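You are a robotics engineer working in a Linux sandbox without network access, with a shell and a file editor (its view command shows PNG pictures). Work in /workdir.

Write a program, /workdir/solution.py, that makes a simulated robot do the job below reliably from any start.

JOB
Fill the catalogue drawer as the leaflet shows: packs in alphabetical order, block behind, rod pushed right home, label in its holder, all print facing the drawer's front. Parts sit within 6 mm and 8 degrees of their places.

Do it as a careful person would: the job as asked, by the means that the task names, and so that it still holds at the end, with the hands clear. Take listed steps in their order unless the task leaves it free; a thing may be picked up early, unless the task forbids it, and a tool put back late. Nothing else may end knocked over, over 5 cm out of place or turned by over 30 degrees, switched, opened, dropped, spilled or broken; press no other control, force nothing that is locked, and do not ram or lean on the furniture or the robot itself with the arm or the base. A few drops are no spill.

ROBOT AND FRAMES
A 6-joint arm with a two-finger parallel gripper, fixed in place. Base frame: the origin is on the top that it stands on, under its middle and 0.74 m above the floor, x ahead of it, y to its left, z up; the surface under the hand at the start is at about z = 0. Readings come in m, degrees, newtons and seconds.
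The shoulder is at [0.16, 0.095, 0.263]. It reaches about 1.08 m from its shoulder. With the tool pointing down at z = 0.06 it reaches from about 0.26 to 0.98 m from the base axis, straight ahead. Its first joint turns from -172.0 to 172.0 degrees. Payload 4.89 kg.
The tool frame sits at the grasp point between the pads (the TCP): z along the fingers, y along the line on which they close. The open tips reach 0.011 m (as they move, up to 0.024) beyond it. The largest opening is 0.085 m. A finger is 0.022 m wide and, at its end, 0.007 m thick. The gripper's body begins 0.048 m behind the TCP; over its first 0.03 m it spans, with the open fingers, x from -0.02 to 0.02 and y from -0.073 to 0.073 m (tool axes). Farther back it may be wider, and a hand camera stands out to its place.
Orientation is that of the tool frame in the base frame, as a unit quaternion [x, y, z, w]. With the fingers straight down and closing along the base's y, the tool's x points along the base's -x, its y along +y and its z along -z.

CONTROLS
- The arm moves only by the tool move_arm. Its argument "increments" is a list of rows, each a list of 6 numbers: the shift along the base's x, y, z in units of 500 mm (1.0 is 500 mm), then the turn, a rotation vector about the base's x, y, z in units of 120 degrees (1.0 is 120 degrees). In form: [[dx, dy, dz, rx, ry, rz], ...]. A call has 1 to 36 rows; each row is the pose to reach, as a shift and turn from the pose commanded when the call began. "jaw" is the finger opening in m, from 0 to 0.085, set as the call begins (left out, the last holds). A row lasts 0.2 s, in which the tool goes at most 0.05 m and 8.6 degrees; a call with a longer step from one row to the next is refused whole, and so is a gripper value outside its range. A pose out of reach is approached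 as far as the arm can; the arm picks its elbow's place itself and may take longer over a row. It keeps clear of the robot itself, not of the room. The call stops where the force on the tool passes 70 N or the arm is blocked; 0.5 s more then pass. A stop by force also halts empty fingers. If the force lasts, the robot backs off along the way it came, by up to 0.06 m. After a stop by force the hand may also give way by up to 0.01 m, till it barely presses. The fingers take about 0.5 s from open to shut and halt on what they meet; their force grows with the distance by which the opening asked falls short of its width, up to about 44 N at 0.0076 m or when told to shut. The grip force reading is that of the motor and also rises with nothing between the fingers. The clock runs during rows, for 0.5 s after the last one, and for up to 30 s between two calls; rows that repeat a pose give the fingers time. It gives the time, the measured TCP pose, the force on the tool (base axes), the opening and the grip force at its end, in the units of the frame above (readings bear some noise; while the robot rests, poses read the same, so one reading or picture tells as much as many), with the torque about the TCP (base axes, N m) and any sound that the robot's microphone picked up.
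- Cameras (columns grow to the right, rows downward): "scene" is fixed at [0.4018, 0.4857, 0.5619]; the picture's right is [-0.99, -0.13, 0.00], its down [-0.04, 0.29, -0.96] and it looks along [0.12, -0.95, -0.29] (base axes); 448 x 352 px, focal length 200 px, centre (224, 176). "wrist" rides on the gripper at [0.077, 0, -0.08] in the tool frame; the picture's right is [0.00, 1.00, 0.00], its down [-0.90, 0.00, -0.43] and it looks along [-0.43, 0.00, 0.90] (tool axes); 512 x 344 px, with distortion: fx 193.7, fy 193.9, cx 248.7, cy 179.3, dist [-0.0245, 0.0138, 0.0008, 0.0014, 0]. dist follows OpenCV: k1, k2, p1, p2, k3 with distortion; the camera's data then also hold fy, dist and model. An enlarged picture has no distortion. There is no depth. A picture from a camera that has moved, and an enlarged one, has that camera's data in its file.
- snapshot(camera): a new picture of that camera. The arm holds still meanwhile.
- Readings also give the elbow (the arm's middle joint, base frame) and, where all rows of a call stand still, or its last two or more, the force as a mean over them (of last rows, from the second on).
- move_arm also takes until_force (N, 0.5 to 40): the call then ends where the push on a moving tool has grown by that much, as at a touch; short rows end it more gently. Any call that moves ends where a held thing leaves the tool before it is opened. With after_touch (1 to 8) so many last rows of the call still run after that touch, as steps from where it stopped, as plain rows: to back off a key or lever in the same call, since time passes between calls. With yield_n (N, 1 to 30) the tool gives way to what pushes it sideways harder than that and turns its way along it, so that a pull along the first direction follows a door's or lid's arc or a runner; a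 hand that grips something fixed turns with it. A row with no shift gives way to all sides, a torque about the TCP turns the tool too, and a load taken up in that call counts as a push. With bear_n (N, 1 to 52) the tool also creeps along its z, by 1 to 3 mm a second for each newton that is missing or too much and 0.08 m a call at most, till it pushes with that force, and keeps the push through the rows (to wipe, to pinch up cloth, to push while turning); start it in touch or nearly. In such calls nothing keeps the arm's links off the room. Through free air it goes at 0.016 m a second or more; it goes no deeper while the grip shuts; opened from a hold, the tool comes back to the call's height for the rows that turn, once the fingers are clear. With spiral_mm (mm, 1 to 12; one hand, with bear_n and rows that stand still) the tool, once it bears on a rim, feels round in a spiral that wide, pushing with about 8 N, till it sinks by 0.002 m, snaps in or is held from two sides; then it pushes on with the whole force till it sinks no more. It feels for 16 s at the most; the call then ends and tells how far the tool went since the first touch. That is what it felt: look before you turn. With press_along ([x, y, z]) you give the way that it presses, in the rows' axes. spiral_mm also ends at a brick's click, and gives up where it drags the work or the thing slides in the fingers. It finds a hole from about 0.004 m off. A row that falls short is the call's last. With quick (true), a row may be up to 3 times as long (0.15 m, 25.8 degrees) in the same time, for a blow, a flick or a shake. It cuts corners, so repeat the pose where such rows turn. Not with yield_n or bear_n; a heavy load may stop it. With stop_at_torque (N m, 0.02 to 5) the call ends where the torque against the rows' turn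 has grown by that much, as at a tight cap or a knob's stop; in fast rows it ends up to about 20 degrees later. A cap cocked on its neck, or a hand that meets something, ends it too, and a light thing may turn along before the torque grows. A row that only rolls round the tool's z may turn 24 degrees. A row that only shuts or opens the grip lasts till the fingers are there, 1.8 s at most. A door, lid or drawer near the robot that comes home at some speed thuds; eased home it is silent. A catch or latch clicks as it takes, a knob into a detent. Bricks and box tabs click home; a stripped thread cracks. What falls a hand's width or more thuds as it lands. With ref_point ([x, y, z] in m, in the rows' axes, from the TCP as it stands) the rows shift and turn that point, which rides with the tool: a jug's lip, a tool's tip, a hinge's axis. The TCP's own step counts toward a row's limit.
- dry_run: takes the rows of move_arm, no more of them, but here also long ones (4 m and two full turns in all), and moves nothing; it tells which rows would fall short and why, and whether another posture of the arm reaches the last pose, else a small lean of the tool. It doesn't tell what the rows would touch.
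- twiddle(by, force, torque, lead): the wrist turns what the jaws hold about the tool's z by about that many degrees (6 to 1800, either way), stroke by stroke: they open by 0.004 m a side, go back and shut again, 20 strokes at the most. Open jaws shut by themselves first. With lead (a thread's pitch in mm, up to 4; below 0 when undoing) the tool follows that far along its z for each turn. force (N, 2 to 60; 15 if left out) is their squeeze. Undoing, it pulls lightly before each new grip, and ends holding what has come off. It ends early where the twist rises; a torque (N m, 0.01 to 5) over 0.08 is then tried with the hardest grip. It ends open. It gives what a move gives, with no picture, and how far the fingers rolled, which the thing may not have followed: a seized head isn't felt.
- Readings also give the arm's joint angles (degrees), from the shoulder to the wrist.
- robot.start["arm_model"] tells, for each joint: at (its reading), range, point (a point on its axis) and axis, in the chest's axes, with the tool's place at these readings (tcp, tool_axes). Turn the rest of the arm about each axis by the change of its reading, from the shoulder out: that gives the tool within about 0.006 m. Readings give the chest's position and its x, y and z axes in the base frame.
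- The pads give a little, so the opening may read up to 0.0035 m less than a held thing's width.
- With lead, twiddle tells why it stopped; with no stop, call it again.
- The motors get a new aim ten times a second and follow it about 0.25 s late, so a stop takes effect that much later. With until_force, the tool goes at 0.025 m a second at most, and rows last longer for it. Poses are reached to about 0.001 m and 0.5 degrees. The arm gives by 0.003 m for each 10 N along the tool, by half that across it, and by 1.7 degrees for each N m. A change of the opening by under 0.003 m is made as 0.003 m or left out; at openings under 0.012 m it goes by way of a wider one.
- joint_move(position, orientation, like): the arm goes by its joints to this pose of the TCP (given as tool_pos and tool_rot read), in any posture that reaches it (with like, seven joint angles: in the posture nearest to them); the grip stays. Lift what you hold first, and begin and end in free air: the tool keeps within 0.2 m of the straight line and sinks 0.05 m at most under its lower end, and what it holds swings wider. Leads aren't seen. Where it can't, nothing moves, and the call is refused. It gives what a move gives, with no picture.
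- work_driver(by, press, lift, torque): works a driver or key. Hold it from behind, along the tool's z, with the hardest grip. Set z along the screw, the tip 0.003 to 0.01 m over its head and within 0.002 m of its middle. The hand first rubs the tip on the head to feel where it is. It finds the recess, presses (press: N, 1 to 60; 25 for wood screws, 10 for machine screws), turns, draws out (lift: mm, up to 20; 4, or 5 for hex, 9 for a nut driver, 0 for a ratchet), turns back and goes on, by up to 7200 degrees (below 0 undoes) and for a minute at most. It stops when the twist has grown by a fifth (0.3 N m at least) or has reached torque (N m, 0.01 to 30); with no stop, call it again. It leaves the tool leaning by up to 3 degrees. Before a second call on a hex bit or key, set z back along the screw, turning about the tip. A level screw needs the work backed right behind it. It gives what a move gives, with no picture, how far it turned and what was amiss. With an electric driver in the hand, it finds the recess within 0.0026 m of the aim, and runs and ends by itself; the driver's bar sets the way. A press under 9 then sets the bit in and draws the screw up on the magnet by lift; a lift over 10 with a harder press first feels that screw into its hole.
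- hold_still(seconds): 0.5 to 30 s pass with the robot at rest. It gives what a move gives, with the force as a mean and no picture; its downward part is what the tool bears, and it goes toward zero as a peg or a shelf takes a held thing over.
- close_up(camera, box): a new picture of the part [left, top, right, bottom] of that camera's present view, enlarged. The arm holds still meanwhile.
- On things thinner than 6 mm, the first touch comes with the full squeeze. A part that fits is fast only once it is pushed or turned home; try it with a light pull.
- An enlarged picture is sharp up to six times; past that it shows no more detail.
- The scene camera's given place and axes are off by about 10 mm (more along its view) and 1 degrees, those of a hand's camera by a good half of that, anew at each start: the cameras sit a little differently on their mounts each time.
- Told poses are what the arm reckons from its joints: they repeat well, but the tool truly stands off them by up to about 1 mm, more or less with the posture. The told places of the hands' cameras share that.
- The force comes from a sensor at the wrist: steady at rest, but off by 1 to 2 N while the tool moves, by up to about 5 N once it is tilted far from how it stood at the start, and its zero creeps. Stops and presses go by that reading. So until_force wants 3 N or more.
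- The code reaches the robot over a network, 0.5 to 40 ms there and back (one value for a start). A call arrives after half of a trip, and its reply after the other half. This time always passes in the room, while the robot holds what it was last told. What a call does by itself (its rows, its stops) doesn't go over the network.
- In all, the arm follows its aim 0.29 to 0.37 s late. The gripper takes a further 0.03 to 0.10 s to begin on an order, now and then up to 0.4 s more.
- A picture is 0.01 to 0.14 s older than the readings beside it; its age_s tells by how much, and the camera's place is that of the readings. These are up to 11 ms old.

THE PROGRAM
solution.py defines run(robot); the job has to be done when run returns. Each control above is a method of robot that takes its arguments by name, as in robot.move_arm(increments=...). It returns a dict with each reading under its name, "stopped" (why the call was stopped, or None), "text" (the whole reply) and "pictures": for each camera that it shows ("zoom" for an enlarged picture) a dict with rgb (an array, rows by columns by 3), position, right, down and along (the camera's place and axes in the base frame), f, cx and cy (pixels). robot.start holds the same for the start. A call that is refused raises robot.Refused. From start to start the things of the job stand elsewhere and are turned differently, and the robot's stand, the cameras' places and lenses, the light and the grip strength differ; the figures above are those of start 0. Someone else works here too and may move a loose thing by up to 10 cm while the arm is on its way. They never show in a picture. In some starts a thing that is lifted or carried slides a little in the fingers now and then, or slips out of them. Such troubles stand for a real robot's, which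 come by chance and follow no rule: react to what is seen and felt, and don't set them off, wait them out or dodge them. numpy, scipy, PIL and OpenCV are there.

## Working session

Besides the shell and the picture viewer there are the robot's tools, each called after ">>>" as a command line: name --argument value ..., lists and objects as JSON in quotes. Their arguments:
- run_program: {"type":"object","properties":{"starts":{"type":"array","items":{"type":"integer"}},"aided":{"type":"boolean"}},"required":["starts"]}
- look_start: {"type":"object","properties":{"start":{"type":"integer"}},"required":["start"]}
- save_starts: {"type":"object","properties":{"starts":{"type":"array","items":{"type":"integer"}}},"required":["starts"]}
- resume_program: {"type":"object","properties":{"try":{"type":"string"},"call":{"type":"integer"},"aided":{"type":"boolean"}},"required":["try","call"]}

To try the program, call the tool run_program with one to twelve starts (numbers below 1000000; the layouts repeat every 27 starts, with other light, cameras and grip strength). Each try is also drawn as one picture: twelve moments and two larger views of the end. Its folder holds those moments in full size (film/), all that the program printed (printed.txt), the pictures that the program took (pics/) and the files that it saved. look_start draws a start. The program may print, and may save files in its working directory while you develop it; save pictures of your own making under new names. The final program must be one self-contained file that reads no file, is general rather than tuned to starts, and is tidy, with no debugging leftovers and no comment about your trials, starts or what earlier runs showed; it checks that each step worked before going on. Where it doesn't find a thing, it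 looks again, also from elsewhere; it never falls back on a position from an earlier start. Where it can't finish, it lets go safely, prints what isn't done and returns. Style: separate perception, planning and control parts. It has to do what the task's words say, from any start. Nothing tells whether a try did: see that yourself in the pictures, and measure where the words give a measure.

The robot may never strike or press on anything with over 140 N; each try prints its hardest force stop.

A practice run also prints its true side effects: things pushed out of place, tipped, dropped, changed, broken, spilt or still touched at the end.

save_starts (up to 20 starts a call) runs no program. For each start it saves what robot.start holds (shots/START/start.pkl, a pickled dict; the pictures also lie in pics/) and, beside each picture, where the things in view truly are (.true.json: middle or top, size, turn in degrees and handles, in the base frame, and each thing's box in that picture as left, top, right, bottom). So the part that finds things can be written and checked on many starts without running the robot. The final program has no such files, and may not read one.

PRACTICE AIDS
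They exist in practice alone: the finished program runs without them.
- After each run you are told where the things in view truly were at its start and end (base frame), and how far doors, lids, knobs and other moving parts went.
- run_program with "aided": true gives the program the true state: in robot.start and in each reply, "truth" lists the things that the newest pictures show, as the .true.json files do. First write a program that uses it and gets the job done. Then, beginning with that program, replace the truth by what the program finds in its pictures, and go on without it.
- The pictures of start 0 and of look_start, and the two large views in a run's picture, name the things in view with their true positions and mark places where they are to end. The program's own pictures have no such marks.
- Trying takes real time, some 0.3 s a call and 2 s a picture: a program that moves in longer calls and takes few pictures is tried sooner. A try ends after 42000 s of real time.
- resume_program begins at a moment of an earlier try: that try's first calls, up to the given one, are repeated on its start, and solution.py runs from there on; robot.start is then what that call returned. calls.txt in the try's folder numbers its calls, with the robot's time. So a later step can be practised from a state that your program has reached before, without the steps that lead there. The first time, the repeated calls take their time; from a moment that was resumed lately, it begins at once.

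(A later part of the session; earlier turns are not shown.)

```bash
cd /workdir; mkdir -p dev; cat > dev/layouts.py <<'E'
import json,pickle,numpy as np,cv2
from PIL import Image
tiles=[]
col={'red':(220,0,0),'yellow':(200,180,0),'green':(0,160,0),'blue':(0,0,255),'purple':(150,0,200),'follower':(90,50,20),'oak':(200,140,70),'brass':(255,140,0),'drawer':(0,200,200),'catalogue':(150,150,150),'rod':(120,0,0)}
for s in range(27):
    d=pickle.load(open(f'shots/{s}/start.pkl','rb'))
    T={}
    for c in('scene','wrist'):
        for t in json.load(open(f'shots/{s}/pics/000_{c}.true.json'))['things']: T[t['name']]=t
    print(s,d['tool_pos'],d['tool_rot'],d['chest position'],np.round(d['pictures']['scene']['position'],2),d['pictures']['scene']['f'],d['pictures']['wrist']['f'],d['pictures']['scene']['rgb'].shape,d['pictures']['wrist']['rgb'].shape)
    im=np.full((420,400,3),255,np.uint8)
    P=lambda x,y:(int(200-y*250),int(330-x*250))
    cv2.circle(im,P(0,0),20,(0,0,0),1);cv2.circle(im,P(0,0),245,(200,200,200),1);cv2.circle(im,P(0,0),65,(200,200,200),1)
    cv2.circle(im,P(*d['tool_pos'][:2]),3,(0,0,0),-1)
    cv2.circle(im,P(*d['pictures']['scene']['position'][:2]),5,(0,0,255),1)
    for n,t in T.items():
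        print('    ',n,t['centre'],t['size'],t['yaw'],t['tilt'],round(np.hypot(*t['centre'][:2]),2))
        a=np.radians(t['yaw']);R=np.array([[np.cos(a),-np.sin(a)],[np.sin(a),np.cos(a)]])
        pts=[P(*(np.array(t['centre'][:2])+R@(np.array(t['size'][:2])*k/2))) for k in np.array([[1,1],[1,-1],[-1,-1],[-1,1]])]
        c=col.get(n.split()[0],(0,0,0))
        cv2.polylines(im,[np.array(pts)],True,c,1)
        cv2.line(im,P(*t['centre'][:2]),P(*(np.array(t['centre'][:2])+R@[0,-t['size'][1]/2-.03])),c,1)
    cv2.putText(im,str(s),(5,20),0,.7,(0,0,0),2)
    tiles.append(im)
tiles+= [tiles[0]*0+255]*3
for k in range(2):
    Image.fromarray(np.vstack([np.hstack(tiles[k*15+i*5:k*15+i*5+5]) for i in range(3)])).save(f'pics/layouts{k}.png')
E
python3 dev/layouts.py; python3 -c "import cv2,scipy,numpy,PIL;print(cv2.__version__,scipy.__version__,numpy.__version__,PIL.__version__)"; python3 -c "import matplotlib"; find / -name "*.ttf" -o -name "*.otf" 2>/dev/null | head
```

```text
0 [0.5051, -0.2741, 0.2933] [0.0, 1.0, 0.0, 0.0] [0.0002, 0.0001, 0.263] [0.4  0.49 0.56] 200.3 193.7 (352, 448, 3) (344, 512, 3)
     oak catalogue drawer [0.544, -0.336, 0.048] [0.152, 0.199, 0.096] -92.0 0 0.64
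     red card pack [0.288, -0.414, 0.046] [0.125, 0.024, 0.092] -53.0 0 0.5
     yellow card pack [0.765, -0.104, 0.046] [0.125, 0.024, 0.092] 139.0 0 0.77
     green card pack [0.744, -0.415, 0.046] [0.125, 0.024, 0.092] -21.0 0 0.85
     blue card pack [0.766, -0.223, 0.046] [0.125, 0.024, 0.092] 147.0 0 0.8
     purple card pack [0.955, -0.332, 0.046] [0.125, 0.024, 0.092] -156.0 0 1.01
     follower block [0.779, -0.309, 0.048] [0.125, 0.024, 0.096] 177.0 0 0.84
     brass card rod [0.254, -0.103, 0.02] [0.016, 0.193, 0.016] -85.0 0 0.27
     drawer label [0.151, -0.313, 0.022] [0.058, 0.002, 0.032] -149.0 0 0.35
     catalogue leaflet [0.567, -0.581, 0.133] [0.42, 0.193, 0.265] 176.0 0 0.81
     rod rest [0.254, -0.103, 0.012] [0.14, 0.034, 0.023] -175.0 0 0.27
1 [-0.1203, 0.6026, 0.369] [0.0, 1.0, 0.001, 0.001] [0.0001, 0.0001, 0.2629] [0.39 0.5  0.71] 163.0 193.7 (352, 448, 3) (344, 512, 3)
     oak catalogue drawer [0.293, 0.511, 0.048] [0.152, 0.199, 0.096] 8.0 0 0.59
     red card pack [0.317, 0.22, 0.046] [0.125, 0.024, 0.092] -64.0 0 0.39
     yellow card pack [0.197, 0.859, 0.046] [0.125, 0.024, 0.092] -7.0 0 0.88
     green card pack [0.409, 0.775, 0.046] [0.125, 0.024, 0.092] -78.0 0 0.88
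     blue card pack [0.106, 0.659, 0.046] [0.125, 0.024, 0.092] -111.0 0 0.67
     purple card pack [0.327, 0.892, 0.046] [0.125, 0.024, 0.092] -97.0 0 0.95
     follower block [0.271, 0.741, 0.048] [0.125, 0.024, 0.096] -85.0 0 0.79
     brass card rod [0.173, 0.178, 0.02] [0.016, 0.193, 0.016] -34.0 0 0.25
2 [0.5485, -0.0635, 0.2871] [0.0, 1.0, 0.0, 0.0] [-0.0001, -0.0002, 0.2631] [ 0.22 -0.49  0.71] 203.1 193.7 (352, 448, 3) (344, 512, 3)
     oak catalogue drawer [0.547, -0.306, 0.048] [0.152, 0.199, 0.096] 124.0 0 0.63
     red card pack [0.351, -0.339, 0.046] [0.125, 0.024, 0.092] -123.0 0 0.49
     yellow card pack [0.898, -0.101, 0.046] [0.125, 0.024, 0.092] -121.0 0 0.9
     green card pack [0.833, -0.442, 0.046] [0.125, 0.024, 0.092] 10.0 0 0.94
     blue card pack [0.782, -0.228, 0.046] [0.125, 0.024, 0.092] 163.0 0 0.81
     purple card pack [0.913, -0.356, 0.046] [0.125, 0.024, 0.092] -155.0 0 0.98
     follower block [0.755, -0.328, 0.048] [0.125, 0.024, 0.096] -137.0 0 0.82
     brass card rod [0.38, -0.117, 0.02] [0.016, 0.193, 0.016] -62.0 0 0.4
     drawer label [0.106, -0.279, 0.022] [0.058, 0.002, 0.032] 162.0 0 0.3
     rod rest [0.379, -0.118, 0.012] [0.14, 0.034, 0.023] -152.0 0 0.4
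3 [0.5567, 0.1811, 0.3043] [0.0, 1.0, 0.0, 0.0] [0.0001, -0.0001, 0.2631] [ 0.4  -0.49  0.56] 180.9 193.7 (352, 448, 3) (344, 512, 3)
     oak catalogue drawer [0.552, -0.314, 0.048] [0.152, 0.199, 0.096] 23.0 0 0.64
     red card pack [0.322, -0.293, 0.046] [0.125, 0.024, 0.092] -135.0 0 0.44
     yellow card pack [0.893, -0.103, 0.046] [0.125, 0.024, 0.092] -149.0 0 0.9
     green card pack [0.748, -0.428, 0.046] [0.125, 0.024, 0.092] 21.0 0 0.86
     blue card pack [0.669, -0.117, 0.046] [0.125, 0.024, 0.092] 122.0 0 0.68
     purple card pack [0.924, -0.442, 0.046] [0.125, 0.024, 0.092] 76.0 0 1.02
     follower block [0.794, -0.241, 0.048] [0.125, 0.024, 0.096] 179.0 0 0.83
     brass card rod [0.37, -0.124, 0.02] [0.016, 0.193, 0.016] -99.0 0 0.39
     drawer label [0.218, -0.274, 0.022] [0.058, 0.002, 0.032] -173.0 0 0.35
4 [0.0492, 0.5638, 0.3585] [0.0, 1.0, 0.0, 0.0] [0.0001, 0.0, 0.2629] [0.39 0.5  0.71] 177.4 193.7 (352, 448, 3) (344, 512, 3)
     oak catalogue drawer [0.178, 0.38, 0.048] [0.152, 0.199, 0.096] 82.0 0 0.42
     red card pack [0.35, 0.226, 0.046] [0.125, 0.024, 0.092] -60.0 0 0.42
     yellow card pack [0.156, 0.778, 0.046] [0.125, 0.024, 0.092] 119.0 0 0.79
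     green card pack [0.327, 0.681, 0.046] [0.125, 0.024, 0.092] -89.0 0 0.76
     blue card pack [0.048, 0.563, 0.046] [0.125, 0.024, 0.092] -139.0 0 0.57
     purple card pack [0.376, 0.702, 0.046] [0.125, 0.024, 0.092] -95.0 0 0.8
     follower block [0.254, 0.609, 0.048] [0.125, 0.024, 0.096] -65.0 0 0.66
     brass card rod [0.217, 0.135, 0.02] [0.016, 0.193, 0.016] -12.0 0 0.26
     drawer label [0.328, 0.104, 0.022] [0.058, 0.002, 0.032] -87.0 0 0.34
5 [0.1362, 0.4653, 0.2681] [0.001, 1.0, 0.0, 0.001] [-0.0001, -0.0, 0.2631] [0.4  0.65 0.55] 150.1 193.7 (352, 448, 3) (344, 512, 3)
     oak catalogue drawer [0.33, 0.431, 0.048] [0.152, 0.199, 0.096] 92.0 0 0.54
     red card pack [0.268, 0.101, 0.046] [0.125, 0.024, 0.092] -82.0 0 0.29
     yellow card pack [0.23, 0.744, 0.046] [0.125, 0.024, 0.092] 92.0 0 0.78
     green card pack [0.4, 0.654, 0.046] [0.125, 0.024, 0.092] -101.0 0 0.77
     blue card pack [0.22, 0.558, 0.046] [0.125, 0.024, 0.092] 165.0 0 0.6
     purple card pack [0.281, 0.826, 0.046] [0.125, 0.024, 0.092] 90.0 0 0.87
     follower block [0.323, 0.611, 0.048] [0.125, 0.024, 0.096] -83.0 0 0.69
     brass card rod [0.154, 0.182, 0.02] [0.016, 0.193, 0.016] -38.0 0 0.24
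     drawer label [0.476, 0.1, 0.022] [0.058, 0.002, 0.032] -72.0 0 0.49
     rod rest [0.154, 0.181, 0.012] [0.14, 0.034, 0.023] -128.0 0 0.24
6 [0.5588, -0.0019, 0.3231] [0.0, 1.0, 0.0, 0.0] [0.0001, -0.0001, 0.2629] [ 0.23 -0.49  0.71] 215.9 193.7 (352, 448, 3) (344, 512, 3)
     oak catalogue drawer [0.51, -0.313, 0.048] [0.152, 0.199, 0.096] -146.0 0 0.6
     red card pack [0.283, -0.324, 0.046] [0.125, 0.024, 0.092] -162.0 0 0.43
     yellow card pack [0.86, -0.16, 0.046] [0.125, 0.024, 0.092] 155.0 0 0.87
     green card pack [0.737, -0.392, 0.046] [0.125, 0.024, 0.092] -157.0 0 0.83
     blue card pack [0.648, -0.09, 0.046] [0.125, 0.024, 0.092] 3.0 0 0.65
     purple card pack [0.923, -0.285, 0.046] [0.125, 0.024, 0.092] -165.0 0 0.97
     follower block [0.724, -0.306, 0.048] [0.125, 0.024, 0.096] 166.0 0 0.79
     brass card rod [0.215, -0.225, 0.02] [0.016, 0.193, 0.016] -74.0 0 0.31
     drawer label [0.176, -0.326, 0.022] [0.058, 0.002, 0.032] 173.0 0 0.37
7 [0.548, 0.3035, 0.364] [-0.001, 1.0, 0.0, 0.001] [0.0001, 0.0, 0.263] [0.23 0.5  0.71] 205.0 193.7 (352, 448, 3) (344, 512, 3)
     oak catalogue drawer [0.349, 0.441, 0.048] [0.152, 0.199, 0.096] 69.0 0 0.56
     red card pack [0.366, 0.258, 0.046] [0.125, 0.024, 0.092] -158.0 0 0.45
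     yellow card pack [0.176, 0.914, 0.046] [0.125, 0.024, 0.092] 127.0 0 0.93
     green card pack [0.409, 0.701, 0.046] [0.125, 0.024, 0.092] -55.0 0 0.81
     blue card pack [0.163, 0.617, 0.046] [0.125, 0.024, 0.092] 92.0 0 0.64
     purple card pack [0.317, 0.876, 0.046] [0.125, 0.024, 0.092] -118.0 0 0.93
     follower block [0.23, 0.698, 0.048] [0.125, 0.024, 0.096] 81.0 0 0.73
     brass card rod [0.239, 0.171, 0.02] [0.016, 0.193, 0.016] -9.0 0 0.29
     drawer label [0.463, 0.189, 0.022] [0.058, 0.002, 0.032] -82.0 0 0.5
     catalogue leaflet [0.609, 0.467, 0.133] [0.42, 0.193, 0.265] -90.0 0 0.77
     slotted label stand [0.463, 0.189, 0.007] [0.048, 0.032, 0.013] -82.0 0 0.5
8 [0.5384, 0.1262, 0.2701] [0.001, 1.0, 0.0, -0.001] [-0.0, -0.0001, 0.2628] [ 0.23 -0.49  0.55] 167.5 193.7 (352, 448, 3) (344, 512, 3)
     oak catalogue drawer [0.57, -0.305, 0.048] [0.152, 0.199, 0.096] -153.0 0 0.65
     red card pack [0.261, -0.336, 0.046] [0.125, 0.024, 0.092] -85.0 0 0.43
     yellow card pack [0.801, -0.155, 0.046] [0.125, 0.024, 0.092] 170.0 0 0.82
     green card pack [0.776, -0.409, 0.046] [0.125, 0.024, 0.092] -5.0 0 0.88
     blue card pack [0.727, -0.098, 0.046] [0.125, 0.024, 0.092] -177.0 0 0.73
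     purple card pack [0.924, -0.263, 0.046] [0.125, 0.024, 0.092] 88.0 0 0.96
     follower block [0.809, -0.294, 0.048] [0.125, 0.024, 0.096] 145.0 0 0.86
     brass card rod [0.208, -0.181, 0.02] [0.016, 0.193, 0.016] -120.0 0 0.28
     drawer label [0.142, -0.288, 0.022] [0.058, 0.002, 0.032] 166.0 0 0.32
9 [0.3383, -0.358, 0.3199] [0.0, 1.0, 0.0, 0.0] [-0.0001, -0.0002, 0.263] [ 0.4  -0.5   0.71] 199.2 193.7 (352, 448, 3) (344, 512, 3)
     oak catalogue drawer [0.516, -0.233, 0.048] [0.152, 0.199, 0.096] -94.0 0 0.57
     red card pack [0.392, -0.372, 0.046] [0.125, 0.024, 0.092] -167.0 0 0.54
     yellow card pack [0.892, -0.16, 0.046] [0.125, 0.024, 0.092] -167.0 0 0.91
     green card pack [0.815, -0.431, 0.046] [0.125, 0.024, 0.092] 157.0 0 0.92
     blue card pack [0.745, -0.172, 0.046] [0.125, 0.024, 0.092] 37.0 0 0.76
     purple card pack [0.91, -0.27, 0.046] [0.125, 0.024, 0.092] 156.0 0 0.95
     follower block [0.704, -0.32, 0.048] [0.125, 0.024, 0.096] 153.0 0 0.77
     brass card rod [0.26, -0.29, 0.02] [0.016, 0.193, 0.016] -71.0 0 0.39
     drawer label [0.279, -0.455, 0.022] [0.058, 0.002, 0.032] -175.0 0 0.53
     rod rest [0.259, -0.29, 0.012] [0.14, 0.034, 0.023] -161.0 0 0.39
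     slotted label stand [0.279, -0.455, 0.007] [0.048, 0.032, 0.013] -175.0 0 0.53
10 [-0.1184, 0.6167, 0.3548] [0.0, 1.0, 0.0, 0.0] [0.0, -0.0, 0.2631] [0.22 0.65 0.71] 178.0 193.7 (352, 448, 3) (344, 512, 3)
     oak catalogue drawer [0.218, 0.546, 0.048] [0.152, 0.199, 0.096] 54.0 0 0.59
     red card pack [0.363, 0.322, 0.046] [0.125, 0.024, 0.092] -34.0 0 0.49
     yellow card pack [0.056, 0.863, 0.046] [0.125, 0.024, 0.092] -71.0 0 0.86
     green card pack [0.343, 0.743, 0.046] [0.125, 0.024, 0.092] -57.0 0 0.82
     blue card pack [0.045, 0.695, 0.046] [0.125, 0.024, 0.092] -82.0 0 0.7
     purple card pack [0.207, 0.952, 0.046] [0.125, 0.024, 0.092] 156.0 0 0.97
     follower block [0.149, 0.782, 0.048] [0.125, 0.024, 0.096] -115.0 0 0.8
     brass card rod [0.135, 0.22, 0.02] [0.016, 0.193, 0.016] 7.0 0 0.26
     drawer label [0.394, 0.226, 0.022] [0.058, 0.002, 0.032] -110.0 0 0.45
11 [0.3019, 0.3803, 0.2875] [0.0, 1.0, 0.0, 0.0] [0.0001, 0.0001, 0.263] [0.05 0.65 0.71] 202.5 193.7 (352, 448, 3) (344, 512, 3)
     oak catalogue drawer [0.25, 0.454, 0.048] [0.152, 0.199, 0.096] -15.0 0 0.52
     red card pack [0.323, 0.242, 0.046] [0.125, 0.024, 0.092] 81.0 0 0.4
     yellow card pack [0.107, 0.777, 0.046] [0.125, 0.024, 0.092] -86.0 0 0.78
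     green card pack [0.451, 0.697, 0.046] [0.125, 0.024, 0.092] -98.0 0 0.83
     blue card pack [0.188, 0.721, 0.046] [0.125, 0.024, 0.092] -71.0 0 0.75
     purple card pack [0.353, 0.869, 0.046] [0.125, 0.024, 0.092] 93.0 0 0.94
     follower block [0.352, 0.719, 0.048] [0.125, 0.024, 0.096] -85.0 0 0.8
     brass card rod [0.247, 0.148, 0.02] [0.016, 0.193, 0.016] 2.0 0 0.29
     drawer label [0.341, 0.056, 0.022] [0.058, 0.002, 0.032] -119.0 0 0.35
     rod rest [0.247, 0.147, 0.012] [0.14, 0.034, 0.023] -88.0 0 0.29
     catalogue leaflet [0.611, 0.544, 0.133] [0.42, 0.193, 0.265] -94.0 0 0.82
     slotted label stand [0.341, 0.056, 0.007] [0.048, 0.032, 0.013] -119.0 0 0.35
12 [0.4994, 0.3181, 0.3228] [-0.001, 1.0, 0.0, 0.0] [-0.0003, -0.0, 0.2629] [ 0.23 -0.64  0.71] 184.3 193.7 (352, 448, 3) (344, 512, 3)
     oak catalogue drawer [0.445, 0.037, 0.048] [0.152, 0.199, 0.096] -102.0 0 0.45
     red card pack [0.329, -0.151, 0.046] [0.125, 0.024, 0.092] -108.0 0 0.36
     yellow card pack [0.549, 0.373, 0.046] [0.125, 0.024, 0.092] -165.0 0 0.66
     green card pack [0.728, 0.065, 0.046] [0.125, 0.024, 0.092] -112.0 0 0.73
     blue card pack [0.576, 0.285, 0.046] [0.125, 0.024, 0.092] -126.0 0 0.64
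     purple card pack [0.752, 0.291, 0.046] [0.125, 0.024, 0.092] 142.0 0 0.81
     follower block [0.643, 0.178, 0.048] [0.125, 0.024, 0.096] -42.0 0 0.67
     brass card rod [0.199, -0.13, 0.005] [0.016, 0.193, 0.016] -36.0 2 0.24
     drawer label [0.172, -0.284, 0.022] [0.058, 0.002, 0.032] -116.0 0 0.33
13 [0.1235, 0.4502, 0.297] [0.0, 1.0, 0.0, 0.0] [-0.0001, 0.0, 0.2631] [0.4  0.5  0.71] 219.9 193.7 (352, 448, 3) (344, 512, 3)
     oak catalogue drawer [0.344, 0.498, 0.048] [0.152, 0.199, 0.096] -155.0 0 0.61
     red card pack [0.489, 0.27, 0.046] [0.125, 0.024, 0.092] -37.0 0 0.56
     yellow card pack [0.179, 0.862, 0.046] [0.125, 0.024, 0.092] -69.0 0 0.88
     green card pack [0.417, 0.755, 0.046] [0.125, 0.024, 0.092] -149.0 0 0.86
     blue card pack [0.107, 0.681, 0.046] [0.125, 0.024, 0.092] -72.0 0 0.69
     purple card pack [0.451, 0.884, 0.046] [0.125, 0.024, 0.092] -14.0 0 0.99
     follower block [0.304, 0.707, 0.048] [0.125, 0.024, 0.096] -77.0 0 0.77
     brass card rod [0.262, 0.192, 0.02] [0.016, 0.193, 0.016] -27.0 0 0.32
     drawer label [0.444, 0.098, 0.022] [0.058, 0.002, 0.032] -99.0 0 0.45
     rod rest [0.261, 0.192, 0.012] [0.14, 0.034, 0.023] -117.0 0 0.32
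14 [0.3261, 0.4634, 0.304] [0.0, 1.0, 0.0, -0.001] [0.0001, 0.0, 0.263] [ 0.39 -0.64  0.56] 190.7 193.7 (352, 448, 3) (344, 512, 3)
     oak catalogue drawer [0.335, 0.225, 0.048] [0.152, 0.199, 0.096] 101.0 0 0.4
     red card pack [0.388, -0.005, 0.046] [0.125, 0.024, 0.092] -65.0 0 0.39
     yellow card pack [0.178, 0.654, 0.046] [0.125, 0.024, 0.092] 118.0 0 0.68
     green card pack [0.409, 0.463, 0.046] [0.125, 0.024, 0.092] -97.0 0 0.62
     blue card pack [0.128, 0.399, 0.046] [0.125, 0.024, 0.092] 157.0 0 0.42
     purple card pack [0.332, 0.621, 0.046] [0.125, 0.024, 0.092] -99.0 0 0.7
     follower block [0.227, 0.461, 0.048] [0.125, 0.024, 0.096] -90.0 0 0.51
     brass card rod [0.216, -0.067, 0.02] [0.016, 0.193, 0.016] -33.0 0 0.23
     catalogue leaflet [0.576, 0.193, 0.133] [0.42, 0.193, 0.265] -94.0 0 0.61
15 [0.1799, 0.4478, 0.3334] [0.0, 1.0, 0.0, 0.0] [-0.0002, -0.0, 0.2629] [0.39 0.5  0.55] 150.1 193.7 (352, 448, 3) (344, 512, 3)
     oak catalogue drawer [0.264, 0.481, 0.048] [0.152, 0.199, 0.096] 2.0 0 0.55
     red card pack [0.404, 0.272, 0.046] [0.125, 0.024, 0.092] -88.0 0 0.49
     yellow card pack [0.179, 0.908, 0.046] [0.125, 0.024, 0.092] -106.0 0 0.93
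     green card pack [0.484, 0.707, 0.046] [0.125, 0.024, 0.092] -81.0 0 0.86
     blue card pack [0.194, 0.657, 0.046] [0.125, 0.024, 0.092] 134.0 0 0.69
     purple card pack [0.399, 0.906, 0.046] [0.125, 0.024, 0.092] -97.0 0 0.99
     follower block [0.361, 0.694, 0.048] [0.125, 0.024, 0.096] 169.0 0 0.78
     brass card rod [0.064, 0.217, 0.02] [0.016, 0.193, 0.016] -20.0 0 0.23
     drawer label [0.359, 0.114, 0.022] [0.058, 0.002, 0.032] -85.0 0 0.38
     rod rest [0.063, 0.216, 0.012] [0.14, 0.034, 0.023] -110.0 0 0.22
16 [0.3211, 0.3305, 0.286] [0.001, 1.0, 0.0, 0.0] [0.0, -0.0, 0.263] [0.05 0.5  0.71] 187.9 193.7 (352, 448, 3) (344, 512, 3)
     oak catalogue drawer [0.305, 0.478, 0.048] [0.152, 0.199, 0.096] -28.0 0 0.57
     red card pack [0.294, 0.165, 0.046] [0.125, 0.024, 0.092] 72.0 0 0.34
     yellow card pack [0.097, 0.806, 0.046] [0.125, 0.024, 0.092] 87.0 0 0.81
     green card pack [0.384, 0.712, 0.046] [0.125, 0.024, 0.092] -115.0 0 0.81
     blue card pack [0.203, 0.694, 0.046] [0.125, 0.024, 0.092] -123.0 0 0.72
     purple card pack [0.186, 0.837, 0.046] [0.125, 0.024, 0.092] -47.0 0 0.86
     follower block [0.295, 0.76, 0.048] [0.125, 0.024, 0.096] -90.0 0 0.82
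     brass card rod [0.104, 0.298, 0.02] [0.016, 0.193, 0.016] 7.0 0 0.32
     drawer label [0.363, 0.105, 0.022] [0.058, 0.002, 0.032] -71.0 0 0.38
     rod rest [0.104, 0.297, 0.012] [0.14, 0.034, 0.023] -83.0 0 0.31
     slotted label stand [0.363, 0.105, 0.007] [0.048, 0.032, 0.013] -71.0 0 0.38
     catalogue leaflet [0.611, 0.547, 0.133] [0.42, 0.193, 0.265] -95.0 0 0.82
17 [0.3005, -0.4435, 0.2706] [0.0, 1.0, -0.001, 0.001] [0.0001, -0.0002, 0.2629] [0.4  0.49 0.56] 198.0 193.7 (352, 448, 3) (344, 512, 3)
     oak catalogue drawer [0.526, -0.225, 0.048] [0.152, 0.199, 0.096] 149.0 0 0.57
     red card pack [0.339, -0.411, 0.046] [0.125, 0.024, 0.092] 9.0 0 0.53
     yellow card pack [0.881, -0.141, 0.046] [0.125, 0.024, 0.092] -44.0 0 0.89
     green card pack [0.681, -0.408, 0.046] [0.125, 0.024, 0.092] -3.0 0 0.79
     blue card pack [0.734, -0.234, 0.046] [0.125, 0.024, 0.092] 174.0 0 0.77
     purple card pack [0.839, -0.393, 0.046] [0.125, 0.024, 0.092] 156.0 0 0.93
     follower block [0.753, -0.303, 0.048] [0.125, 0.024, 0.096] -6.0 0 0.81
     brass card rod [0.179, -0.223, 0.005] [0.016, 0.193, 0.016] 91.0 2 0.29
     drawer label [0.165, -0.292, 0.022] [0.058, 0.002, 0.032] -150.0 0 0.34
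     slotted label stand [0.165, -0.292, 0.007] [0.048, 0.032, 0.013] -150.0 0 0.34
     catalogue leaflet [0.553, -0.581, 0.133] [0.42, 0.193, 0.265] -177.0 0 0.8
     rod rest [0.25, -0.18, 0.012] [0.14, 0.034, 0.023] 180.0 0 0.31
18 [-0.0616, 0.4727, 0.2874] [0.001, 1.0, 0.001, 0.0] [-0.0, -0.0, 0.263] [0.39 0.5  0.71] 193.3 193.7 (352, 448, 3) (344, 512, 3)
     oak catalogue drawer [0.251, 0.446, 0.048] [0.152, 0.199, 0.096] -24.0 0 0.51
     red card pack [0.433, 0.291, 0.046] [0.125, 0.024, 0.092] 86.0 0 0.52
     yellow card pack [0.091, 0.767, 0.046] [0.125, 0.024, 0.092] -94.0 0 0.77
     green card pack [0.378, 0.703, 0.046] [0.125, 0.024, 0.092] -106.0 0 0.8
     blue card pack [0.192, 0.661, 0.046] [0.125, 0.024, 0.092] -85.0 0 0.69
     purple card pack [0.374, 0.92, 0.046] [0.125, 0.024, 0.092] -91.0 0 0.99
     follower block [0.266, 0.666, 0.048] [0.125, 0.024, 0.096] -74.0 0 0.72
     brass card rod [0.166, 0.217, 0.02] [0.016, 0.193, 0.016] -37.0 0 0.27
     drawer label [0.405, 0.102, 0.022] [0.058, 0.002, 0.032] -113.0 0 0.42
     rod rest [0.166, 0.217, 0.012] [0.14, 0.034, 0.023] -127.0 0 0.27
19 [0.513, -0.3541, 0.2927] [0.001, 1.0, 0.001, 0.0] [-0.0, 0.0001, 0.2629] [0.4  0.49 0.56] 182.5 193.7 (352, 448, 3) (344, 512, 3)
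     oak catalogue drawer [0.553, -0.212, 0.048] [0.152, 0.199, 0.096] -25.0 0 0.59
     red card pack [0.304, -0.304, 0.046] [0.125, 0.024, 0.092] 177.0 0 0.43
     yellow card pack [0.913, -0.105, 0.046] [0.125, 0.024, 0.092] 163.0 0 0.92
     green card pack [0.758, -0.42, 0.046] [0.125, 0.024, 0.092] -48.0 0 0.87
     blue card pack [0.816, -0.228, 0.046] [0.125, 0.024, 0.092] 169.0 0 0.85
     purple card pack [0.906, -0.444, 0.046] [0.125, 0.024, 0.092] 12.0 0 1.01
     follower block [0.786, -0.307, 0.048] [0.125, 0.024, 0.096] -180.0 0 0.84
     brass card rod [0.275, -0.077, 0.02] [0.016, 0.193, 0.016] -53.0 0 0.29
     drawer label [0.188, -0.38, 0.022] [0.058, 0.002, 0.032] -165.0 0 0.42
     catalogue leaflet [0.458, -0.575, 0.133] [0.42, 0.193, 0.265] -174.0 0 0.74
     slotted label stand [0.188, -0.38, 0.007] [0.048, 0.032, 0.013] -165.0 0 0.42
20 [0.4307, -0.3572, 0.3027] [0.0, 1.0, -0.001, 0.0] [-0.0001, 0.0001, 0.2631] [0.4  0.49 0.72] 205.2 193.7 (352, 448, 3) (344, 512, 3)
     oak catalogue drawer [0.482, -0.339, 0.048] [0.152, 0.199, 0.096] -137.0 0 0.59
     red card pack [0.263, -0.457, 0.046] [0.125, 0.024, 0.092] 176.0 0 0.53
     yellow card pack [0.866, -0.099, 0.046] [0.125, 0.024, 0.092] 4.0 0 0.87
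     green card pack [0.794, -0.431, 0.046] [0.125, 0.024, 0.092] 177.0 0 0.9
     blue card pack [0.757, -0.231, 0.046] [0.125, 0.024, 0.092] -141.0 0 0.79
     purple card pack [0.959, -0.327, 0.046] [0.125, 0.024, 0.092] 72.0 0 1.01
     follower block [0.782, -0.326, 0.048] [0.125, 0.024, 0.096] 173.0 0 0.85
     brass card rod [0.248, -0.146, 0.02] [0.016, 0.193, 0.016] -104.0 0 0.29
     drawer label [0.173, -0.288, 0.022] [0.058, 0.002, 0.032] -175.0 0 0.34
     catalogue leaflet [0.468, -0.618, 0.133] [0.42, 0.193, 0.265] 176.0 0 0.78
     slotted label stand [0.173, -0.288, 0.007] [0.048, 0.032, 0.013] -175.0 0 0.34
     rod rest [0.248, -0.145, 0.012] [0.14, 0.034, 0.023] 166.0 0 0.29
21 [0.5004, 0.0095, 0.3435] [0.0, 1.0, 0.0, 0.0] [0.0, 0.0001, 0.263] [ 0.4  -0.49  0.71] 172.8 193.7 (352, 448, 3) (344, 512, 3)
     oak catalogue drawer [0.559, -0.244, 0.048] [0.152, 0.199, 0.096] -32.0 0 0.61
     red card pack [0.232, -0.483, 0.046] [0.125, 0.024, 0.092] -168.0 0 0.54
     yellow card pack [0.863, -0.209, 0.046] [0.125, 0.024, 0.092] -154.0 0 0.89
     green card pack [0.789, -0.383, 0.046] [0.125, 0.024, 0.092] 176.0 0 0.88
     blue card pack [0.737, -0.131, 0.046] [0.125, 0.024, 0.092] -58.0 0 0.75
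     purple card pack [0.929, -0.386, 0.046] [0.125, 0.024, 0.092] 154.0 0 1.01
     follower block [0.801, -0.297, 0.048] [0.125, 0.024, 0.096] 178.0 0 0.85
     brass card rod [0.236, -0.271, 0.005] [0.016, 0.193, 0.016] -115.0 2 0.36
     drawer label [0.157, -0.4, 0.022] [0.058, 0.002, 0.032] -177.0 0 0.43
22 [0.573, -0.2631, 0.2968] [0.0, 1.0, 0.0, 0.001] [-0.0001, 0.0, 0.2629] [0.4  0.49 0.72] 204.7 193.7 (352, 448, 3) (344, 512, 3)
     oak catalogue drawer [0.533, -0.251, 0.048] [0.152, 0.199, 0.096] -101.0 0 0.59
     red card pack [0.282, -0.506, 0.046] [0.125, 0.024, 0.092] 106.0 0 0.58
     yellow card pack [0.906, -0.178, 0.046] [0.125, 0.024, 0.092] -140.0 0 0.92
     green card pack [0.81, -0.372, 0.046] [0.125, 0.024, 0.092] 166.0 0 0.89
     blue card pack [0.738, -0.135, 0.046] [0.125, 0.024, 0.092] -1.0 0 0.75
     purple card pack [0.98, -0.369, 0.046] [0.125, 0.024, 0.092] 19.0 0 1.05
     follower block [0.689, -0.436, 0.048] [0.125, 0.024, 0.096] 1.0 0 0.82
     brass card rod [0.306, -0.312, 0.02] [0.016, 0.193, 0.016] -78.0 0 0.44
     drawer label [0.112, -0.301, 0.022] [0.058, 0.002, 0.032] 176.0 0 0.32
     catalogue leaflet [0.542, -0.602, 0.133] [0.42, 0.193, 0.265] -179.0 0 0.81
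     rod rest [0.306, -0.312, 0.012] [0.14, 0.034, 0.023] -168.0 0 0.44
23 [0.2516, 0.4717, 0.3532] [0.0, 1.0, 0.0, -0.001] [-0.0, 0.0001, 0.263] [ 0.39 -0.49  0.72] 225.3 193.7 (352, 448, 3) (344, 512, 3)
     oak catalogue drawer [0.271, 0.243, 0.048] [0.152, 0.199, 0.096] -8.0 0 0.36
     red card pack [0.459, -0.042, 0.046] [0.125, 0.024, 0.092] -167.0 0 0.46
     yellow card pack [0.153, 0.657, 0.046] [0.125, 0.024, 0.092] -81.0 0 0.67
     green card pack [0.431, 0.454, 0.046] [0.125, 0.024, 0.092] -86.0 0 0.63
     blue card pack [0.232, 0.491, 0.046] [0.125, 0.024, 0.092] -89.0 0 0.54
     purple card pack [0.318, 0.645, 0.046] [0.125, 0.024, 0.092] -79.0 0 0.72
     follower block [0.358, 0.444, 0.048] [0.125, 0.024, 0.096] -61.0 0 0.57
     brass card rod [0.261, -0.025, 0.02] [0.016, 0.193, 0.016] -9.0 0 0.26
     drawer label [0.268, -0.191, 0.022] [0.058, 0.002, 0.032] -92.0 0 0.33
     catalogue leaflet [0.579, 0.316, 0.133] [0.42, 0.193, 0.265] -93.0 0 0.66
24 [0.428, 0.4818, 0.2888] [0.0, 1.0, 0.0, 0.0] [0.0, -0.0001, 0.2629] [0.06 0.65 0.71] 178.7 193.7 (352, 448, 3) (344, 512, 3)
     oak catalogue drawer [0.223, 0.496, 0.048] [0.152, 0.199, 0.096] 118.0 0 0.54
     red card pack [0.292, 0.285, 0.046] [0.125, 0.024, 0.092] -64.0 0 0.41
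     yellow card pack [0.125, 0.869, 0.046] [0.125, 0.024, 0.092] -57.0 0 0.88
     green card pack [0.395, 0.622, 0.046] [0.125, 0.024, 0.092] -77.0 0 0.74
     blue card pack [0.178, 0.739, 0.046] [0.125, 0.024, 0.092] 151.0 0 0.76
     purple card pack [0.256, 0.939, 0.046] [0.125, 0.024, 0.092] -110.0 0 0.97
     follower block [0.287, 0.731, 0.048] [0.125, 0.024, 0.096] -71.0 0 0.79
     brass card rod [0.041, 0.21, 0.02] [0.016, 0.193, 0.016] 35.0 0 0.21
     drawer label [0.417, 0.13, 0.022] [0.058, 0.002, 0.032] -61.0 0 0.44
     catalogue leaflet [0.558, 0.487, 0.133] [0.42, 0.193, 0.265] -95.0 0 0.74
25 [0.43, 0.4111, 0.2726] [0.001, 1.0, 0.0, -0.001] [0.0, -0.0, 0.2629] [0.06 0.5  0.71] 207.3 193.7 (352, 448, 3) (344, 512, 3)
     oak catalogue drawer [0.319, 0.449, 0.048] [0.152, 0.199, 0.096] -123.0 0 0.55
     red card pack [0.289, 0.169, 0.046] [0.125, 0.024, 0.092] -115.0 0 0.33
     yellow card pack [0.099, 0.885, 0.046] [0.125, 0.024, 0.092] -106.0 0 0.89
     green card pack [0.43, 0.741, 0.046] [0.125, 0.024, 0.092] -108.0 0 0.86
     blue card pack [0.147, 0.712, 0.046] [0.125, 0.024, 0.092] -57.0 0 0.73
     purple card pack [0.244, 0.867, 0.046] [0.125, 0.024, 0.092] 106.0 0 0.9
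     follower block [0.328, 0.636, 0.048] [0.125, 0.024, 0.096] -175.0 0 0.72
     brass card rod [0.106, 0.282, 0.02] [0.016, 0.193, 0.016] -23.0 0 0.3
     drawer label [0.453, 0.141, 0.022] [0.058, 0.002, 0.032] -110.0 0 0.47
     catalogue leaflet [0.58, 0.407, 0.133] [0.42, 0.193, 0.265] -93.0 0 0.71
     slotted label stand [0.453, 0.141, 0.007] [0.048, 0.032, 0.013] -110.0 0 0.47
     rod rest [0.106, 0.281, 0.012] [0.14, 0.034, 0.023] -113.0 0 0.3
26 [0.2418, -0.4685, 0.2693] [0.0, 1.0, 0.0, 0.0] [0.0001, -0.0001, 0.263] [ 0.4  -0.5   0.55] 153.8 193.7 (352, 448, 3) (344, 512, 3)
     oak catalogue drawer [0.528, -0.287, 0.048] [0.152, 0.199, 0.096] 83.0 0 0.6
     red card pack [0.27, -0.359, 0.046] [0.125, 0.024, 0.092] 149.0 0 0.45
     yellow card pack [0.946, -0.189, 0.046] [0.125, 0.024, 0.092] 174.0 0 0.96
     green card pack [0.747, -0.414, 0.046] [0.125, 0.024, 0.092] -152.0 0 0.85
     blue card pack [0.749, -0.097, 0.046] [0.125, 0.024, 0.092] -141.0 0 0.76
     purple card pack [0.957, -0.334, 0.046] [0.125, 0.024, 0.092] -172.0 0 1.01
     follower block [0.783, -0.313, 0.048] [0.125, 0.024, 0.096] 173.0 0 0.84
     brass card rod [0.306, -0.149, 0.02] [0.016, 0.193, 0.016] -88.0 0 0.34
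     drawer label [0.115, -0.339, 0.022] [0.058, 0.002, 0.032] 179.0 0 0.36
     slotted label stand [0.115, -0.339, 0.007] [0.048, 0.032, 0.013] 179.0 0 0.36
     catalogue leaflet [0.591, -0.61, 0.133] [0.42, 0.193, 0.265] -177.0 0 0.85
     rod rest [0.306, -0.149, 0.012] [0.14, 0.034, 0.023] -178.0 0 0.34
4.12.0 1.16.1 2.3.5 12.3.0
  File "<string>", line 1, in <module>
    import matplotlib
ModuleNotFoundError: No module named 'matplotlib'
```

View /workdir/pics/layouts0.png

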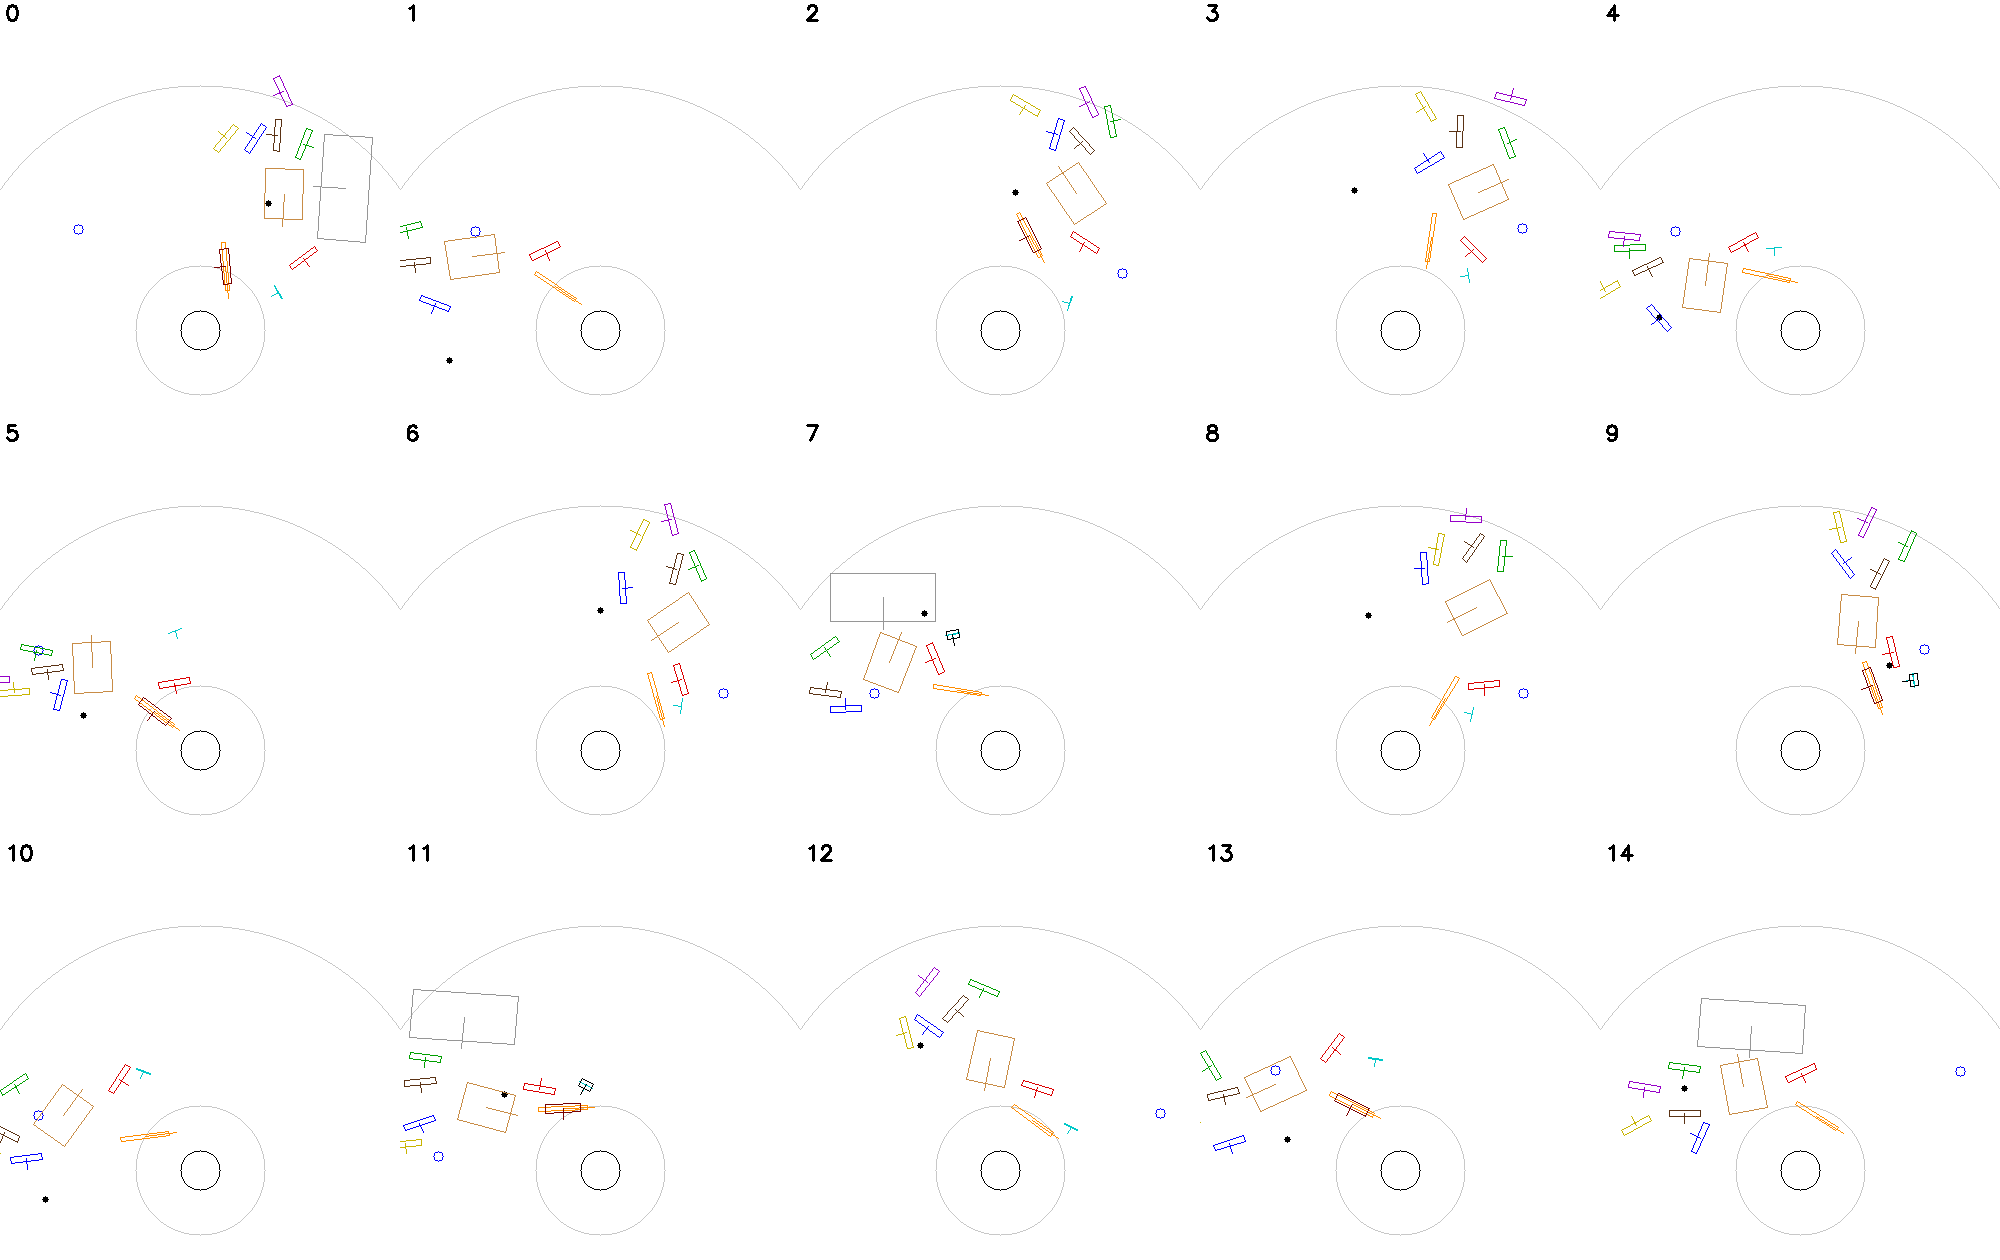

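```bash
cd /workdir; python3 -c "
import pickle,numpy as np
from PIL import Image
t=[pickle.load(open(f'shots/{s}/start.pkl','rb'))['pictures'] for s in range(12)]
Image.fromarray(np.vstack([np.hstack([x['scene']['rgb'] for x in t[i*4:i*4+4]]) for i in range(3)])).save('pics/sc.png')
Image.fromarray(np.vstack([np.hstack([x['wrist']['rgb'] for x in t[i*4:i*4+4]]) for i in range(3)])).save('pics/wr.png')
"
```

```text
(no output)
```

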